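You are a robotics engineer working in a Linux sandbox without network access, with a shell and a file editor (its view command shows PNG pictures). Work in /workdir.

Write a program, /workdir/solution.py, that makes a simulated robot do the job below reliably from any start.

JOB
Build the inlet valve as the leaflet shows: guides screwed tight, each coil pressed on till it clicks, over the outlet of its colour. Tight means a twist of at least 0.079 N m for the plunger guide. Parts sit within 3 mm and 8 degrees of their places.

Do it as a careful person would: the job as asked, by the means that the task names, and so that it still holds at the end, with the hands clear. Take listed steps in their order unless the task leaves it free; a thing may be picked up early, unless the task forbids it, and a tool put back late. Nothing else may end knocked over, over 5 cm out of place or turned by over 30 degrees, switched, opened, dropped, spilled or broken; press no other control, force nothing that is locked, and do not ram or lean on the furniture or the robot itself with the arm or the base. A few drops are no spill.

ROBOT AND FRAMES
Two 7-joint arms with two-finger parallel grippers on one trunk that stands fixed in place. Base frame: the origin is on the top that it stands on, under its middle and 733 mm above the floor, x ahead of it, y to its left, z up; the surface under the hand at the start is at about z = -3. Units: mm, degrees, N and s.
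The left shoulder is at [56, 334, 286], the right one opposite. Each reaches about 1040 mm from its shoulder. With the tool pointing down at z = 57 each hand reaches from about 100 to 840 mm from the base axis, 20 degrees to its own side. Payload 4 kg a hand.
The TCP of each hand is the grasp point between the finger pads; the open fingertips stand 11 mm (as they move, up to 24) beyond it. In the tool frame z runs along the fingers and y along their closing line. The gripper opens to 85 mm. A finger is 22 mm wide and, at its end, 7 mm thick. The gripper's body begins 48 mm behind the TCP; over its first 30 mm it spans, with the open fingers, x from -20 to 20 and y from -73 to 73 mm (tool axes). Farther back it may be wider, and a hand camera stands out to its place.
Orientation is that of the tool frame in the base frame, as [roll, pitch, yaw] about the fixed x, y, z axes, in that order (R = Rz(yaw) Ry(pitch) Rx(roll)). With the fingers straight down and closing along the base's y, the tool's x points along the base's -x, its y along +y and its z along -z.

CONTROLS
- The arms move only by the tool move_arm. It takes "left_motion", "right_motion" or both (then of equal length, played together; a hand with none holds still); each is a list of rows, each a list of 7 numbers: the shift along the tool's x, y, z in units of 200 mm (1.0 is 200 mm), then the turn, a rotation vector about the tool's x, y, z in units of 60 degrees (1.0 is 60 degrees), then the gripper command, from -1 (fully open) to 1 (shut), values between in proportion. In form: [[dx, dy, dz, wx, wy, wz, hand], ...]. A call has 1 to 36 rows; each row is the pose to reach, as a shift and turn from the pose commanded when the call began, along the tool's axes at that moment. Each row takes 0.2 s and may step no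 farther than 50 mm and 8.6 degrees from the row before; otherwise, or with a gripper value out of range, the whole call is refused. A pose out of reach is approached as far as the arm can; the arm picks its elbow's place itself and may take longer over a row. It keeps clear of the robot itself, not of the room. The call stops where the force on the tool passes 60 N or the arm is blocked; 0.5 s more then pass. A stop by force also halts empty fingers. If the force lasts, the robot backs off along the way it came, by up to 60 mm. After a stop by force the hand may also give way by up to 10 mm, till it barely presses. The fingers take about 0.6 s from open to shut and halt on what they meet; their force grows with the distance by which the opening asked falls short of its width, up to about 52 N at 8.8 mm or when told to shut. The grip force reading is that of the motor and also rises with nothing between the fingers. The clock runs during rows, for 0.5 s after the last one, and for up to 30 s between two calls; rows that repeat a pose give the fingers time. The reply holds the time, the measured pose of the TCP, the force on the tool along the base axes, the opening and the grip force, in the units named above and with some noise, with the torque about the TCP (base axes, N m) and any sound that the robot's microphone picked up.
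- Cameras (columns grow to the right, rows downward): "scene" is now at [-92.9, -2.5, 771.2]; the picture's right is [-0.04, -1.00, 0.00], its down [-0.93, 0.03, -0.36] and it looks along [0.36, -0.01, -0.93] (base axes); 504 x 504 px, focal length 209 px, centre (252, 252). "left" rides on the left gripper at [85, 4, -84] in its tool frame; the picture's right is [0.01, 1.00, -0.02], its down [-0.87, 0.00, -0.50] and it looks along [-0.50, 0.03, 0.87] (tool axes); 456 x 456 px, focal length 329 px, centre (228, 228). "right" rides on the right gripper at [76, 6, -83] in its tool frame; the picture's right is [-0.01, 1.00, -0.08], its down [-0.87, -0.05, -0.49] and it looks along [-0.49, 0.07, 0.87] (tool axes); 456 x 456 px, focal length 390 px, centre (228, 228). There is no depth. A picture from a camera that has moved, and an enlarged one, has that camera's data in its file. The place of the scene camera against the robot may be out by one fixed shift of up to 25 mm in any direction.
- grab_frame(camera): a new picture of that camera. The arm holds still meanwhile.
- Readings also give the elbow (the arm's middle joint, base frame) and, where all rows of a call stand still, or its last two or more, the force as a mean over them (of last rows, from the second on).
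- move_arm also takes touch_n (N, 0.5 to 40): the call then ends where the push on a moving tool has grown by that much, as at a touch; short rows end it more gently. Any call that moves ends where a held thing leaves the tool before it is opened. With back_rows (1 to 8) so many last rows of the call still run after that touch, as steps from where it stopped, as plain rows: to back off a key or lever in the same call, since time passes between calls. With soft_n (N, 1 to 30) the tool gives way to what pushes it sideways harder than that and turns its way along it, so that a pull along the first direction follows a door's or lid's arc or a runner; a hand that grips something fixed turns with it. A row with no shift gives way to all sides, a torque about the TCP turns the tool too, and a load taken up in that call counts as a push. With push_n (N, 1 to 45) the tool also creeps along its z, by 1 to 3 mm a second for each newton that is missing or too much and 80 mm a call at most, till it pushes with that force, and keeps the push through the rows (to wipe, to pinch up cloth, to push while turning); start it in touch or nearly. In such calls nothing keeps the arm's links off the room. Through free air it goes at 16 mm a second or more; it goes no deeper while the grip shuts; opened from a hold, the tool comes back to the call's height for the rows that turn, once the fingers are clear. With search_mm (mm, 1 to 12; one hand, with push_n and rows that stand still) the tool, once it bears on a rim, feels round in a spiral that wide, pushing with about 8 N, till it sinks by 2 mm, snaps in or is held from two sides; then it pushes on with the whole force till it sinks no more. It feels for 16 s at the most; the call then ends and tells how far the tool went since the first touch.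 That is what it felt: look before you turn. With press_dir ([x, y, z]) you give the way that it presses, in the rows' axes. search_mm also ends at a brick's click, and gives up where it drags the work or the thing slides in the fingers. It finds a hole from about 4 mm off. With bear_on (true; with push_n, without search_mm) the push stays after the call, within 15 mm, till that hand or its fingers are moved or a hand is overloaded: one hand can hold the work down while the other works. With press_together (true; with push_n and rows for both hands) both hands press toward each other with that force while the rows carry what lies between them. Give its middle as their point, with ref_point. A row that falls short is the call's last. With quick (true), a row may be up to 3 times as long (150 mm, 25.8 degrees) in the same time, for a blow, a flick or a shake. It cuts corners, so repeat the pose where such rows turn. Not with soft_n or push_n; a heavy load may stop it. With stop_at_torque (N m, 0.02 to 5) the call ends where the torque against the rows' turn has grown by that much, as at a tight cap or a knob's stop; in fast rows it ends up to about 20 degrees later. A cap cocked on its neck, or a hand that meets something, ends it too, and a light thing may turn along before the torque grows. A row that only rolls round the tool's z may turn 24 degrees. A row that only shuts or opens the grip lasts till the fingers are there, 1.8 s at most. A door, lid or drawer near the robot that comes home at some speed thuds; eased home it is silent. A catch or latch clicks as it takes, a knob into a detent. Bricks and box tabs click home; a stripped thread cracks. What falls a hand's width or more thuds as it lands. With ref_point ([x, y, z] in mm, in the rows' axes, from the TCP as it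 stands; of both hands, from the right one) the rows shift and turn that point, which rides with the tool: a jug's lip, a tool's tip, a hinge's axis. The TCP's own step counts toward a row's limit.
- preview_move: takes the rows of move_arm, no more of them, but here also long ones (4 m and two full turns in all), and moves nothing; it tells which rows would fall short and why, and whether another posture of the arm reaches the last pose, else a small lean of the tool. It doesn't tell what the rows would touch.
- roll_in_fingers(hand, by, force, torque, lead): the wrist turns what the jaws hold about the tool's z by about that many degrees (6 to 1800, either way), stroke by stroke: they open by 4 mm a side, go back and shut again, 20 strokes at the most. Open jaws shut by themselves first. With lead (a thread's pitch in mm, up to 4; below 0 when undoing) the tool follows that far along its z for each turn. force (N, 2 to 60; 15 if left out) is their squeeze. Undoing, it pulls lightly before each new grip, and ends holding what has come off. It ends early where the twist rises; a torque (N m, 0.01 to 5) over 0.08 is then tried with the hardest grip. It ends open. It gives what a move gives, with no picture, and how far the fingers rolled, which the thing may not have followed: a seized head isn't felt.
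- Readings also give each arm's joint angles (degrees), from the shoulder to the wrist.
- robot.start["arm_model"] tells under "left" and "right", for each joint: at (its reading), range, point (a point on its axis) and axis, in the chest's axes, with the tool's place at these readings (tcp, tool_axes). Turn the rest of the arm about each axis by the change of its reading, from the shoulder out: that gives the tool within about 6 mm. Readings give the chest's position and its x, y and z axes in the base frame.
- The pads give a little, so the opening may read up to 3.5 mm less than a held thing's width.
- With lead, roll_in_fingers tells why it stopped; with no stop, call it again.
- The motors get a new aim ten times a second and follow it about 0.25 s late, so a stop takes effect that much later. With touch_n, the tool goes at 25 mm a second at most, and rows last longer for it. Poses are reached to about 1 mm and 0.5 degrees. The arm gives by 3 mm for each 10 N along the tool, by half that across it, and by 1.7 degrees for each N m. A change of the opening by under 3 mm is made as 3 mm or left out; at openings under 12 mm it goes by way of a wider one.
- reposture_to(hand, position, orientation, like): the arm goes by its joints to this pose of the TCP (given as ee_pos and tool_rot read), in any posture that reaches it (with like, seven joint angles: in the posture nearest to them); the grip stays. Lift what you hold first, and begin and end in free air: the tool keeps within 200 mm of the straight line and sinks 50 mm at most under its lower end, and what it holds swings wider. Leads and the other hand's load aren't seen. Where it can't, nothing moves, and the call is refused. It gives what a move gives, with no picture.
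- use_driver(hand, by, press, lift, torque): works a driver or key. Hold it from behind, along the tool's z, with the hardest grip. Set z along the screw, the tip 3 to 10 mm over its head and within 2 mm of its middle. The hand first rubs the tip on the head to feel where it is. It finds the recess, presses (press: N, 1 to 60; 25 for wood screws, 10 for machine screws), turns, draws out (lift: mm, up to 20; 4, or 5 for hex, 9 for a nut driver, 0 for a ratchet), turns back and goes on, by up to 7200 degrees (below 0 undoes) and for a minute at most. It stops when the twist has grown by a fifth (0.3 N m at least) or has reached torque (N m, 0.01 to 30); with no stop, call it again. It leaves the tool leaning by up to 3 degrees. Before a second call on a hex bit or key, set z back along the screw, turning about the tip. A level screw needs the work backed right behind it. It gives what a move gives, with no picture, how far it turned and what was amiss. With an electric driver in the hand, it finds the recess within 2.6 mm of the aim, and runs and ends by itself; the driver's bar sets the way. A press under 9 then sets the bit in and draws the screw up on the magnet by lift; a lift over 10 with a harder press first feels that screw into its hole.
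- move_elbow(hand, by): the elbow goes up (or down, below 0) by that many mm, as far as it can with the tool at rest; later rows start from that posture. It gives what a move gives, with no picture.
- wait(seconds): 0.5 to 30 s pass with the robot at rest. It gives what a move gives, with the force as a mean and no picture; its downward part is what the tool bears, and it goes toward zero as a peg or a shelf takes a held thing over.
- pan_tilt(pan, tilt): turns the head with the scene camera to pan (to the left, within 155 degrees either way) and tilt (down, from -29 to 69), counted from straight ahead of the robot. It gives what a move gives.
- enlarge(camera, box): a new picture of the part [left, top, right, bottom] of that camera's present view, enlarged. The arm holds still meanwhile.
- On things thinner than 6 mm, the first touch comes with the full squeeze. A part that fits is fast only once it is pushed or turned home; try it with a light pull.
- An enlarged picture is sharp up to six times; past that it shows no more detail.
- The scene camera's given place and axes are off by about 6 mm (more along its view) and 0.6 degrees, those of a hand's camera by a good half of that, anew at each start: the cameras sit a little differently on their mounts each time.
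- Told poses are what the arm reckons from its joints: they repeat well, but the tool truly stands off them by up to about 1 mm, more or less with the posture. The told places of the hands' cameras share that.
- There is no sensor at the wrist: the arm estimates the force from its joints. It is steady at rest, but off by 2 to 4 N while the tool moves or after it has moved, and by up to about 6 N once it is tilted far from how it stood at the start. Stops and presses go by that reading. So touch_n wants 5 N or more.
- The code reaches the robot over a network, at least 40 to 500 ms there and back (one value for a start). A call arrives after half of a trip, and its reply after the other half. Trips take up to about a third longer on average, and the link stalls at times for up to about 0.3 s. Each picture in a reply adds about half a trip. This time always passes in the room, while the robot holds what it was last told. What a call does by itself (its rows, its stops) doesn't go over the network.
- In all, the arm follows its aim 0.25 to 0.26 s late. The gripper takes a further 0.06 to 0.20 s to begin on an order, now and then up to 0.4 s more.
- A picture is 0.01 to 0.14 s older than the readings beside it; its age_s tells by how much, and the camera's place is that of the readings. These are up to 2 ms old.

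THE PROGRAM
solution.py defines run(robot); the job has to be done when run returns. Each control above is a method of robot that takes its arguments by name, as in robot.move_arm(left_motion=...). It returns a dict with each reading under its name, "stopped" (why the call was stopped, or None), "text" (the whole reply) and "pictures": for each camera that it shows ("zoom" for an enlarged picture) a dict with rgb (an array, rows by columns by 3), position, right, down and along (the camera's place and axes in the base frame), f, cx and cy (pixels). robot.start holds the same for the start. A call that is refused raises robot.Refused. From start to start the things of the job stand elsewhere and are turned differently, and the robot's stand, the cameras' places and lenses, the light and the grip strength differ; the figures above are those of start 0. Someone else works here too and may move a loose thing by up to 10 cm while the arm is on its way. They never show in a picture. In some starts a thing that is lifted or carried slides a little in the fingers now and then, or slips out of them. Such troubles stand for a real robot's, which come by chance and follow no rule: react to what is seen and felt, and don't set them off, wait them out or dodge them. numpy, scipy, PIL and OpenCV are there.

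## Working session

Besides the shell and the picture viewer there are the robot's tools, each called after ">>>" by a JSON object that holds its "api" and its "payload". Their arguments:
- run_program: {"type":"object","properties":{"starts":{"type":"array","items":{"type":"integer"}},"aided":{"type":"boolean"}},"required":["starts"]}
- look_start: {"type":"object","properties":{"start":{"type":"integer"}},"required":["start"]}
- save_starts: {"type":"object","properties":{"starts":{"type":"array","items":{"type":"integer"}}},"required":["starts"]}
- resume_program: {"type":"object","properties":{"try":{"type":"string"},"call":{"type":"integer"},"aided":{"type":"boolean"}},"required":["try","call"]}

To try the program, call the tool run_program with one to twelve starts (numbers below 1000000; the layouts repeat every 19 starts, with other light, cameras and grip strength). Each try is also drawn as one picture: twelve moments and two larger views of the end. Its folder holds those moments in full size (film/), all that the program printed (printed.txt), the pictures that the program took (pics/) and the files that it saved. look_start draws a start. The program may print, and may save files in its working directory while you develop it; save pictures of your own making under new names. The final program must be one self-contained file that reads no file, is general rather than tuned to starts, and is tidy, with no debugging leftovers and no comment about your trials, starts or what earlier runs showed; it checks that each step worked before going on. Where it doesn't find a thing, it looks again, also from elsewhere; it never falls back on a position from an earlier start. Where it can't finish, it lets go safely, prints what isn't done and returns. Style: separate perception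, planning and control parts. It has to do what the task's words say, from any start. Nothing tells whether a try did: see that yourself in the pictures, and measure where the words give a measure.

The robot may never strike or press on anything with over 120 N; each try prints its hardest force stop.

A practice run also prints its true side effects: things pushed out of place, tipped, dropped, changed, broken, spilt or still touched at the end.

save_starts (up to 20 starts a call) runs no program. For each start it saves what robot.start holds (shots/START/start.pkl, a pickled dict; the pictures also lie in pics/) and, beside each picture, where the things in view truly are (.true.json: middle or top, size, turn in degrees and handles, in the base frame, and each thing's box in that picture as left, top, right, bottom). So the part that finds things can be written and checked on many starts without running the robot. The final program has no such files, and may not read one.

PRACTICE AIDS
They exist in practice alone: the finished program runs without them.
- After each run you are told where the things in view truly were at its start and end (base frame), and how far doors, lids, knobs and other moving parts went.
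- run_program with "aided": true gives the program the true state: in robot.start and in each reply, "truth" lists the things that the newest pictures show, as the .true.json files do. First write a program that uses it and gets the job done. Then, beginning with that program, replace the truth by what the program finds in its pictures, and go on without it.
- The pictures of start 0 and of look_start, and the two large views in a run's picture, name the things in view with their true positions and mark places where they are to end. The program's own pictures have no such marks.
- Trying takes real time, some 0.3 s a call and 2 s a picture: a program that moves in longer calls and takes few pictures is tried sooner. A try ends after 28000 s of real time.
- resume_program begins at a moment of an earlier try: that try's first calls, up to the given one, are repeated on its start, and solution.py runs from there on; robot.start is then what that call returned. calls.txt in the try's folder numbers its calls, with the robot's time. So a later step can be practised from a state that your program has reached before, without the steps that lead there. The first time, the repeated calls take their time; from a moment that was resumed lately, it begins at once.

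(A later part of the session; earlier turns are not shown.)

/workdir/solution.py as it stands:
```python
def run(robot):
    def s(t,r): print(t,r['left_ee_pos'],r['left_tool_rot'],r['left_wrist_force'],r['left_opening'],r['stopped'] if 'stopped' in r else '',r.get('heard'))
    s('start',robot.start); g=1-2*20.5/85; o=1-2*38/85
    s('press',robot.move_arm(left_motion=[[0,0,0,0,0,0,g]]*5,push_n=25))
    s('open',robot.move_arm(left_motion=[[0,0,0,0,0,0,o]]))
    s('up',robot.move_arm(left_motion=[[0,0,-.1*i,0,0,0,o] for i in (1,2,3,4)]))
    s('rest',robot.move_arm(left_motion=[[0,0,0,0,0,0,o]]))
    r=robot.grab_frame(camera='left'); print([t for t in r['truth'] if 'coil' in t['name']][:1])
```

```bash
cd /workdir && ls -la . src dev && wc -l src/* && cat dev/build.py
```

```text
.:
total 44
drwxr-xr-x 10 agent agent 4096 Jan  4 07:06 .
drwxr-xr-x 22 root  root  4096 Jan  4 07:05 ..
drwxr-xr-x  2 agent agent 4096 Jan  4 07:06 data
drwxr-xr-x  2 agent agent 4096 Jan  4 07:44 dev
drwxr-xr-x  6 agent agent 4096 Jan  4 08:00 old
drwxr-xr-x  2 agent agent 4096 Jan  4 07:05 pics
drwxr-xr-x 45 agent agent 4096 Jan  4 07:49 runs
drwxr-xr-x 33 agent agent 4096 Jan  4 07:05 shots
-rw-r--r--  1 agent agent  597 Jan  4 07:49 solution.py
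drwxr-xr-x  2 agent agent 4096 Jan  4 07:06 src
drwxr-xr-x  3 agent agent 4096 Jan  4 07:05 start0

dev:
total 18524
drwxr-xr-x  2 agent agent    4096 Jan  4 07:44 .
drwxr-xr-x 10 agent agent    4096 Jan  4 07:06 ..
-rw-r--r--  1 agent agent    2992 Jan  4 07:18 b_part.py
-rw-r--r--  1 agent agent     505 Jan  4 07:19 b_rack.py
-rw-r--r--  1 agent agent    2322 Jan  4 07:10 b_valve.py
-rw-r--r--  1 agent agent    2470 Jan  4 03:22 base.py
-rw-r--r--  1 agent agent    3822 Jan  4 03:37 base2.py
-rw-r--r--  1 agent agent     455 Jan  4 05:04 build.py
-rw-r--r--  1 agent agent    2274 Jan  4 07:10 bundle.py
-rw-r--r--  1 agent agent     316 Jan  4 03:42 cal0.pkl
-rw-r--r--  1 agent agent    1461 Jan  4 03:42 cal0.py
-rw-r--r--  1 agent agent     500 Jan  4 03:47 cal1.pkl
-rw-r--r--  1 agent agent    6327 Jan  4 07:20 debug.py
-rw-r--r--  1 agent agent    2749 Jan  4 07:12 env.py
-rw-r--r--  1 agent agent  382302 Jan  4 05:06 f100.jpg
-rw-r--r--  1 agent agent  345975 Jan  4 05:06 f101.jpg
-rw-r--r--  1 agent agent  350303 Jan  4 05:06 f102.jpg
-rw-r--r--  1 agent agent  347298 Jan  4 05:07 f103.jpg
-rw-r--r--  1 agent agent  314896 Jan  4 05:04 f104.jpg
-rw-r--r--  1 agent agent  319588 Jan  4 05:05 f105.jpg
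-rw-r--r--  1 agent agent  410907 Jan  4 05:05 f106.jpg
-rw-r--r--  1 agent agent  414738 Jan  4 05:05 f107.jpg
-rw-r--r--  1 agent agent  394865 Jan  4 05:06 f108.jpg
-rw-r--r--  1 agent agent  358211 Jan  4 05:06 f109.jpg
-rw-r--r--  1 agent agent  339270 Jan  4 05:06 f110.jpg
-rw-r--r--  1 agent agent  329190 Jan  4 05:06 f111.jpg
-rw-r--r--  1 agent agent  342068 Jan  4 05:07 f112.jpg
-rw-r--r--  1 agent agent  385708 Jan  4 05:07 f113.jpg
-rw-r--r--  1 agent agent  350117 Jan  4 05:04 f95.jpg
-rw-r--r--  1 agent agent  373356 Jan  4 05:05 f96.jpg
-rw-r--r--  1 agent agent  333008 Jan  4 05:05 f97.jpg
-rw-r--r--  1 agent agent  352748 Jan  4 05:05 f98.jpg
-rw-r--r--  1 agent agent  424264 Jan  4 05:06 f99.jpg
-rw-r--r--  1 agent agent    1106 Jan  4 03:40 gr.py
-rw-r--r--  1 agent agent    1202 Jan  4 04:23 lv.py
-rw-r--r--  1 agent agent 1032569 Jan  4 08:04 m.png
-rw-r--r--  1 agent agent 2117725 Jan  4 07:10 m2.png
-rw-r--r--  1 agent agent    1160 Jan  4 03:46 models0.py
-rw-r--r--  1 agent agent     554 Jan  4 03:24 mont.py
-rw-r--r--  1 agent agent    1967 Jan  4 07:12 orbit.py
-rw-r--r--  1 agent agent     961 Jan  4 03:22 ov.py
-rw-r--r--  1 agent agent 2707465 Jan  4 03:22 ov0.png
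-rw-r--r--  1 agent agent 2822381 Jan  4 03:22 ov1.png
-rw-r--r--  1 agent agent 2748474 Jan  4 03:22 ov2.png
-rw-r--r--  1 agent agent  422969 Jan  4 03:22 ov3.png
-rw-r--r--  1 agent agent    1201 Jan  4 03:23 p1.py
-rw-r--r--  1 agent agent     593 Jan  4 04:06 p10.py
-rw-r--r--  1 agent agent     285 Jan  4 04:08 p11.py
-rw-r--r--  1 agent agent    1296 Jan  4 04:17 p12.py
-rw-r--r--  1 agent agent    1596 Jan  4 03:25 p2.py
-rw-r--r--  1 agent agent    2368 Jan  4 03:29 p3.py
-rw-r--r--  1 agent agent    1124 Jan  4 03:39 p4.py
-rw-r--r--  1 agent agent    3352 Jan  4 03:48 p5.py
-rw-r--r--  1 agent agent    3498 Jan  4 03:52 p6.py
-rw-r--r--  1 agent agent    1505 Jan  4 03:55 p7.py
-rw-r--r--  1 agent agent     351 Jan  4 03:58 p8.py
-rw-r--r--  1 agent agent    1737 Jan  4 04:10 p9.py
-rw-r--r--  1 agent agent     771 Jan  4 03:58 res.py
-rw-r--r--  1 agent agent    3669 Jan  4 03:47 shape.py
-rw-r--r--  1 agent agent     668 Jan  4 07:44 show.py
-rw-r--r--  1 agent agent     735 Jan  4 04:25 t_fix.py
-rw-r--r--  1 agent agent     948 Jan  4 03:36 t_kin.py
-rw-r--r--  1 agent agent    2767 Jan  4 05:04 t_parts.py
-rw-r--r--  1 agent agent    3497 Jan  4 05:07 t_plan.py
-rw-r--r--  1 agent agent    1261 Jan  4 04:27 t_sal.py
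-rw-r--r--  1 agent agent    1001 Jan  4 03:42 tools.py
-rw-r--r--  1 agent agent    2784 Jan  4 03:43 vote.py
-rw-r--r--  1 agent agent    2250 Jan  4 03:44 vote2.py

src:
total 120
drwxr-xr-x  2 agent agent  4096 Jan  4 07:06 .
drwxr-xr-x 10 agent agent  4096 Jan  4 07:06 ..
-rw-r--r--  1 agent agent  3211 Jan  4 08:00 a_head.py
-rw-r--r--  1 agent agent  6293 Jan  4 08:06 b2_kit.py
-rw-r--r--  1 agent agent  7486 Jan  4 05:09 b_shapes.py
-rw-r--r--  1 agent agent 18285 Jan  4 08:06 c2_find.py
-rw-r--r--  1 agent agent  9809 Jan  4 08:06 c_core.py
-rw-r--r--  1 agent agent 14770 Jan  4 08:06 d2_plan.py
-rw-r--r--  1 agent agent  5167 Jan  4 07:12 d_kin.py
-rw-r--r--  1 agent agent 10690 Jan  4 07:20 e_ctrl.py
-rw-r--r--  1 agent agent 23156 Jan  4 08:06 f_job.py
  112 src/a_head.py
  117 src/b2_kit.py
  166 src/b_shapes.py
  350 src/c2_find.py
  173 src/c_core.py
  272 src/d2_plan.py
   97 src/d_kin.py
  255 src/e_ctrl.py
  493 src/f_job.py
 2035 total
"""build.py [final | extra files...]: concatenates src into solution.py"""
import sys
names=('a_head','b_shapes','b2_kit','c_core','c2_find','d_kin','d2_plan','e_ctrl','f_job')
s=''.join(open(f'/workdir/src/{n}.py').read() for n in names)
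if sys.argv[1:]!=['final']:
    for f in ['debug']+sys.argv[1:]: s+='\n\n'+open(f'/workdir/dev/{f}.py').read()
compile(s,'solution.py','exec'); open('/workdir/solution.py','w').write(s); print(s.count('\n'),'lines')
```

```bash
cd /workdir && cat src/a* src/b*
```

```text
"""Builds the inlet valve: diaphragms, plungers, guides, coils and the sieve, in the leaflet's order.

Parts of the program: geometry, models, perception, planning, control and the job itself.
Lengths are in mm, angles in degrees, and poses in the robot's base frame unless noted.
"""
from collections import Counter
from contextlib import suppress
from dataclasses import dataclass, field, replace
from functools import cached_property, lru_cache, reduce
from itertools import islice, permutations, product

import cv2
import numpy as np
from scipy import ndimage
from scipy.linalg import eigvalsh
from scipy.optimize import least_squares
from scipy.sparse.csgraph import dijkstra
from scipy.spatial.transform import Rotation

# ======================================================================== geometry

X, Y, Z = np.eye(3)
DOWN = np.diag([-1.0, 1.0, -1.0])
SIDES = ("left", "right")


def norm(v):
    return np.sqrt(np.einsum("...i,...i", v, v))


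def unit(v):
    return np.asarray(v, float) / np.maximum(norm(v), 1e-9)[..., None]


def wrap(angle):
    return (angle + 180.0) % 360.0 - 180.0


def turn(axis, angle):
    """Rotation matrices about a unit axis, one for each angle."""
    a = np.radians(angle)[..., None, None]
    k = np.cross(np.eye(3), axis)
    return np.eye(3) + np.sin(a) * k + (1.0 - np.cos(a)) * (k @ k)


def from_rotvec(vector):
    return Rotation.from_rotvec(vector, degrees=True).as_matrix()


def to_rotvec(matrix):
    return Rotation.from_matrix(matrix).as_rotvec(degrees=True)


def angle_between(a, b):
    return np.degrees(np.arccos(np.clip(np.sum(unit(a) * unit(b), axis=-1), -1.0, 1.0)))


def swing(a, b):
    """The shortest rotation that takes direction a to direction b."""
    axis = np.cross(a, b)
    if norm(axis) < 1e-6:
        axis = np.cross(a, Y if abs(a[1]) < 0.9 else X)
    return turn(unit(axis), angle_between(a, b))


@dataclass
class Pose:
    p: np.ndarray
    R: np.ndarray = field(default_factory=lambda: np.eye(3))

    @staticmethod
    def flat(x, y, z, yaw):
        return Pose(np.array([x, y, z], float), turn(Z, yaw))

    @property
    def axis(self):
        return self.R[:, 2]

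    @property
    def yaw(self):
        return float(np.degrees(np.arctan2(self.R[1, 0], self.R[0, 0])))

    def __matmul__(self, other):
        return Pose(self.p + self.R @ other.p, self.R @ other.R)

    def inverse(self):
        return Pose(-self.R.T @ self.p, self.R.T)

    def to_world(self, points):
        return np.asarray(points, float) @ self.R.T + self.p

    def to_local(self, points):
        return (np.asarray(points, float) - self.p) @ self.R

    def shifted(self, by):
        return Pose(self.p + by, self.R)

    def advanced(self, distance):
        return Pose(self.p + distance * self.axis, self.R)

    def nudged(self, shift, rotvec):
        """Shifted and turned along its own axes."""
        return self @ Pose(np.asarray(shift, float), from_rotvec(rotvec))

    def toward(self, other, share):
        return self.nudged(share * self.to_local(other.p), share * to_rotvec(self.R.T @ other.R))

    def turn_to(self, other):
        return float(norm(to_rotvec(self.R.T @ other.R)))


ORIGIN = Pose(np.zeros(3))


# ======================================================================== the kit and the robot's bulk

# The valve's frame lies on the table under the middle seat, with x toward the inlet.
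SEATS = [np.array([0.0, y, 0.0]) for y in (52.0, 0.0, -52.0)]
SEAT_RIM = 50.8
INLET = np.array([56.0, 0.0, 0.0])
COLLAR = np.array([-22.5, 0.0, 35.0])
BOARD_TOP = 14.2
BOARD = Model(Box((-60, -105, 0), (80, 105, BOARD_TOP)))
MANIFOLD = Model(
    *[Lathe([(0, 38), (14.1, 38), (14.1, 40.1), (11.2, 42.5), (11.1, 50.6), (9.6, SEAT_RIM), (8.7, 49.2), (8.6, 45.8),
             (1.4, 45.8), (0, 45.8)], seat[:2], rims=(2, 4, 6, 8)) for seat in SEATS],
    Lathe([(0, 17), (13.2, 17), (13.2, 57.6), (11.15, 58), (9.9, 56.8), (9.9, 44), (0, 44)], INLET[:2], (2, 3, 4)),
    Box((-16.6, -71.4, 16.8), (16.4, 71.4, 38.3)), Box((15, -12.8, 16.8), (50, 12.8, 34.2)),
    Box((-9, -90, 17.6), (9, 90, 18.6)),
    *[Box(seat + (-46, -7.8, 19), seat + (-17, 7.8, 35.5), plain=True) for seat in SEATS],
    *[Lathe([(0, 14), (3.25, 14), (3.25, 15.3), (0, 15.3)], (x, y), rims=(2,)) for x in (-50, 70) for y in (-95, 95)])
VALVE = Model(*BOARD.shapes, *MANIFOLD.shapes)

RACK = Model(Box((-13.1, -58, 0), (13.1, 58, 11.3)), Box((-13.1, 57.5, 0), (13.1, 70, 3.6)),
             Box((-13.1, -57.5, 0), (13.1, -70, 3.6)))
RACK_FLOOR = 4.0

# The leaflet's frame lies in the middle of its lower edge, with z up the sheet.
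LEAFLET_LEAN = Pose(np.zeros(3), turn(Y, 28.0))
LEAFLET = Model(Box((0, -210, 0), (1, 210, 299)),
                *[Rod((0, y, 7), (0, y, 270)) for y in (-201, -100.5, 0, 100.5, 201)],
                *[Rod((0, -201, z), (0, 201, z)) for z in (7, 139, 270)])
LEAFLET_BULK = Model(Box((-2, -216, -2), (25, 216, 305)), Box((0, -216, -2), (100, 216, 200)))
WALL = Model(Box((215, -1500, 0), (400, 1500, 1500)))


@dataclass(eq=False)
class Kind:
    """A kind of part. Heights count from its foot, as it stands the right way up."""
    name: str
    body: Lathe
    colours: tuple
    rests: tuple        # the (tilt, spin) in which it can rest on a table
    width: float        # where it is gripped from above
    hold: float         # height of the fingertips in that grip
    squeeze: float      # by how much the opening asked falls short of the width
    foot_width: float   # where it is gripped when it does not stand upright
    waist: float        # such a grip stays below this height
    entry: float        # its foot's height over the table where it first meets the valve
    stop: float         # where a light push ends
    home: float         # and where it finally sits
    terminals: tuple = ()

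    def __post_init__(self):
        self.model = Model(self.body, *self.terminals)
        self.length = self.body.top

    def middle(self, pose):
        return pose.advanced(self.length / 2).p

    def resting(self, x, y, level, yaw, tilt=0.0, spin=0.0):
        """Its pose when it rests on a level with its middle over (x, y)."""
        R = turn(Y, tilt) @ turn(Z, spin)
        low = (self.model.corners @ R[2]).min() + 0.04 * self.body.radius * abs(R[0, 2])
        return Pose.flat(x, y, level, yaw) @ Pose(np.array([-R[0, 2] * self.length / 2, 0.0, -low]), R)


DIAPHRAGM = Kind(
    "diaphragm",
    Lathe([(0, 0), (7.2, 0), (8.07, 1.1), (8.07, 3.4), (5.8, 4.2), (5.8, 13.75), (5.4, 14), (4.3, 14), (3.35, 13.2),
           (3.35, 6), (0, 6)], rims=(2, 3, 4, 5, 7, 8)),
    colours=("plain",), rests=((0, 0), (103, 0), (180, 0)),
    width=11.6, hold=7.5, squeeze=5.6, foot_width=16.0, waist=5.0, entry=SEAT_RIM, stop=46.0, home=46.0)
PLUNGER = Kind(
    "plunger",
    Lathe([(0, 0), (2.1, 0), (3.1, 1.2), (3.1, 24.8), (2.1, 26), (0, 26)]),
    colours=("plain",), rests=((0, 0), (90, 0)),
    width=6.0, hold=15.0, squeeze=6.0, foot_width=6.0, waist=12.0, entry=60.0, stop=52.0, home=52.0)
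GUIDE = Kind(
    "guide",
    Lathe([(11.45, 1), (12.6, 0), (14.05, 0.45), (14.3, 1.5), (14.3, 17.3), (13.5, 18.1), (7.25, 18.1), (7.25, 44.5),
           (5.6, 46.1), (0, 46.1), (0, 43), (4, 43), (4, 18), (6.5, 12), (11.4, 12)], rims=(0, 2, 4, 6, 7, 8)),
    colours=("plain",), rests=((0, 0), (103, 0), (90, 0)),
    width=14.4, hold=26.0, squeeze=9.0, foot_width=27.5, waist=18.0, entry=72.0, stop=46.0, home=43.0)
COIL = Kind(
    "coil",
    Lathe([(7.55, 0), (14.4, 0), (15.4, 1), (15.4, 24.9), (14.35, 26), (7.9, 26), (7.55, 25.6)], rims=(0, 2, 3, 4, 6)),
    colours=("red", "green", "blue"), rests=((0, 0), (90, 68), (90, -68), (90, 180), (172, 180)),
    width=30.5, hold=10.0, squeeze=10.0, foot_width=30.5, waist=10.0, entry=89.1, stop=62.0, home=61.0,
    terminals=(Box((14.5, -8, 9), (20.9, 8, 22)), Box((14.3, 4.1, 22), (20.7, 4.9, 30.3)),
               Box((14.3, -4.1, 22), (20.7, -4.9, 30.3))))
SIEVE = Kind(
    "sieve",
    Lathe([(0, 0), (9.5, 0), (9.5, 11), (12.45, 11), (12.45, 20), (8.35, 20), (8.35, 11), (0, 11)], rims=(1, 3, 4, 5)),
    colours=("orange",), rests=((0, 0), (90, 0), (75, 0), (180, 0)),
    width=24.0, hold=13.0, squeeze=5.0, foot_width=18.5, waist=9.0, entry=58.0, stop=47.0, home=47.0)
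KINDS = (DIAPHRAGM, PLUNGER, GUIDE, COIL, SIEVE)
THREAD_LEAD = 1.5
TIGHT = 0.079       # N m

MAST = Model(Lathe([(0, -10), (54, -10), (54, 55), (40, 70), (36, 90), (0, 90)]), Box((-95, -29, 86), (72, 29, 106)),
             Lathe([(0, 86), (34, 86), (34, 114), (0, 114)], (-85, 0)), Rod((-2, 0, 110), (-150, 0, 760), 20.0))


def fingertip(opening):
    """How far the fingertips stand beyond the TCP."""
    return np.sqrt(57.5 ** 2 - (opening / 2 - 5.5) ** 2) - 33.0


@lru_cache
def hand_model(opening, whole=True):
    """The gripper in the tool frame, fingertips first: all of it, or only what its own camera can see."""
    y, z = opening / 2, fingertip(opening)
    finger = [((-11, y, z - 38), (11, y + 7, z)), ((-7, y + 7, z - 42), (7, y + 14, z - 8)),
              ((-13, y, z - 56), (13, y + 35, z - 40)), ((-10, 30, -97), (10, 76, z - 56))]
    boxes = [Box(np.multiply(low, (1, s, 1)), np.multiply(high, (1, s, 1))) for low, high in finger for s in (1, -1)]
    behind = [Box((-56, -15, -126), (-30, 15, -86)), Box((-38, -38, -175), (38, 38, -100)),
              Box((66, -17, -137), (100, 17, -86)), Box((0, -48, -175), (80, 48, -137))]
    return Model(*boxes, Box((-20, -42, -100), (20, 42, -48)), *(behind if whole else ()))


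# ======================================================================== shapes


class Lathe:
    """A solid of revolution about a vertical axis, given by its (radius, height) outline.

    `rims` lists the outline's corners that show as edges (all of them if left out).
    """
    CELL, BORDER = 0.1, 3.0

    def __init__(self, outline, at=(0.0, 0.0), rims=None):
        self.outline = np.array(outline, float)
        self.at = np.array([*at, 0.0])
        self.rims = [i for i, (r, _) in enumerate(self.outline) if r > 0 and (rims is None or i in rims)]
        self.radius = self.outline[:, 0].max()
        self.bottom, self.top = self.outline[:, 1].min(), self.outline[:, 1].max()
        self.bounds = Box(self.at + (-self.radius, -self.radius, self.bottom),
                          self.at + (self.radius, self.radius, self.top))
        spans = {}
        for r in np.sort(self.outline[:, 0]):
            heights = self.outline[self.outline[:, 0] >= r, 1]
            spans[heights.min(), heights.max()] = r
        self.drums = [(r, low, high) for (low, high), r in spans.items()]
        self.origin = np.array([0.0, self.bottom - self.BORDER])
        cells = np.rint((self.outline - self.origin) / self.CELL).astype(np.int32)
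        section = np.zeros(cells.max(axis=0)[::-1] + 2, np.uint8)
        cv2.fillPoly(section, [cells], 1)
        self.section = ndimage.binary_erosion(np.pad(section, ((0, 0), (2, 0)), "edge"), iterations=2)[:, 2:]

    def hides(self, points, eye):
        enter, leave = self.bounds.crossing(points, eye)
        hidden = enter < leave
        steps = np.linspace(enter[hidden], leave[hidden], 40).T[..., None]
        d = points[hidden, None] + steps * unit(eye - points[hidden])[:, None] - self.at
        cells = np.stack([d[..., 2] - self.origin[1], np.hypot(d[..., 0], d[..., 1])]) / self.CELL + 0.5
        rows, cols = (np.clip(c, 0, n - 1).astype(int) for c, n in zip(cells, self.section.shape))
        hidden[hidden] = self.section[rows, cols].any(axis=1)
        return hidden

    def distance(self, points):
        """Signed distance to the solid, with its hollows filled."""
        out, z = norm((points - self.at)[..., :2]), points[..., 2]
        return reduce(np.minimum, (corner_distance(out - r, np.maximum(z - high, low - z)) for r, low, high in self.drums))

    def moved(self, by):
        return Lathe(self.outline + (0.0, by[2]), self.at[:2] + by[:2], self.rims)

    def hulls(self):
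        rings = [self.at + r * circle(16) + z * Z for r, z in self.outline]
        return [np.vstack(pair) for pair in zip(rings, rings[1:])]

    def edges(self, eye, spacing):
        for r, z in self.outline[self.rims]:
            out = circle(max(12, int(2 * np.pi * r / spacing)))
            yield self.at + r * out + z * Z, out[:, [1, 0, 2]] * [-1, 1, 0]
        off = (eye - self.at)[:2]
        for (r, z0), (r1, z1) in zip(self.outline, self.outline[1:]):
            if r == r1 and 0 < r < norm(off) and z1 - z0 > 2.0:
                for sign in (-1, 1):
                    a = np.arctan2(off[1], off[0]) + sign * np.arccos(r / norm(off))
                    foot = self.at + r * np.array([np.cos(a), np.sin(a), 0.0])
                    yield segment(foot + z0 * Z, foot + z1 * Z, spacing)


class Box:
    """A block between two corners; it has edges unless it is `plain`."""

    def __init__(self, low, high, plain=False):
        self.low, self.high = np.minimum(low, high).astype(float), np.maximum(low, high).astype(float)
        self.corners = np.where(np.indices((2, 2, 2)).reshape(3, 8).T, self.high, self.low)
        self.plain = plain

    def crossing(self, points, eye):
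        """How far from each point its line to the eye enters and leaves the block."""
        toward = unit(eye - points) + 1e-9
        ends = (self.low + 0.15 - points) / toward, (self.high - 0.15 - points) / toward
        return reduce(np.maximum, np.minimum(*ends).T, 0.5), reduce(np.minimum, np.maximum(*ends).T)

    def hides(self, points, eye):
        return np.less(*self.crossing(points, eye))

    def distance(self, points):
        return corner_distance(*(np.maximum(self.low[i] - points[..., i], points[..., i] - self.high[i]) for i in range(3)))

    def moved(self, by):
        return Box(self.low + by, self.high + by, self.plain)

    def hulls(self):
        return [self.corners]

    def edges(self, eye, spacing):
        for i, bit in product(range(0 if self.plain else 8), (1, 2, 4)):
            if not i & bit and norm(self.corners[i + bit] - self.corners[i]) > 2.0:
                yield segment(self.corners[i], self.corners[i + bit], spacing)

    def surface(self, spacing):
        counts = np.ceil((self.high - self.low) / spacing).astype(int)
        grid = np.indices(counts + 1).reshape(3, -1).T / counts
        return self.low + (self.high - self.low) * grid[np.any(grid % 1 == 0, axis=1)]


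class Rod:
    """A bar with round ends between two points. Without a radius it is a drawn line."""

    def __init__(self, a, b, radius=0.0):
        self.a, self.b, self.radius = np.array(a, float), np.array(b, float), radius

    def hides(self, points, eye):
        if not self.radius:
            return np.zeros(len(points), bool)
        return (self.distance(np.linspace(points, eye, 30)) < 0).any(axis=0)

    def distance(self, points):
        along = self.b - self.a
        share = np.clip((points - self.a) @ along / (along @ along), 0.0, 1.0)
        return norm(points - self.a - share[..., None] * along) - self.radius

    def hulls(self):
        ball = self.radius * unit(np.indices((3, 3, 3)).reshape(3, -1).T - 1.0)
        stops = np.linspace(self.a, self.b, 8 if self.radius else 0)
        return [np.vstack([ball + a, ball + b]) for a, b in zip(stops, stops[1:])]

    def edges(self, eye, spacing):
        yield segment(self.a, self.b, spacing)


class Model:
    """A rigid thing made of simple shapes."""

    def __init__(self, *shapes):
        self.shapes = shapes
        self.hulls = [hull for shape in shapes for hull in shape.hulls()]
        self.corners = np.vstack(self.hulls)
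        self.bounds = Box(self.corners.min(axis=0), self.corners.max(axis=0))
        self.middle = (self.bounds.low + self.bounds.high) / 2
        self.radius = norm(self.corners - self.middle).max()

    def distance(self, points):
        return reduce(np.minimum, (s.distance(points) for s in self.shapes))

    def hides(self, points, eye):
        """Which of these points (model frame) the model hides from the eye."""
        return np.any([s.hides(points, eye) for s in self.shapes], axis=0)

    def edges(self, eye, spacing):
        """Points on the edges that show from the eye (model frame), and the edges' directions there."""
        points, tangents = (np.vstack(a) for a in zip(*(e for s in self.shapes for e in s.edges(eye, spacing))))
        shown = ~self.hides(points, eye)
        return points[shown], tangents[shown]


def corner_distance(*beyond):
    """Signed distance to a convex corner, from the distances beyond each of its faces."""
    return np.sqrt(sum(np.maximum(d, 0.0) ** 2 for d in beyond)) + np.minimum(reduce(np.maximum, beyond), 0.0)


def circle(n):
    a = np.linspace(0, 2 * np.pi, n, endpoint=False)
    return np.column_stack([np.cos(a), np.sin(a), 0 * a])


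def segment(a, b, spacing):
    n = max(2, int(norm(b - a) / spacing))
    return a + np.outer((np.arange(n) + 0.5) / n, b - a), np.tile(unit(b - a), (n, 1))
```

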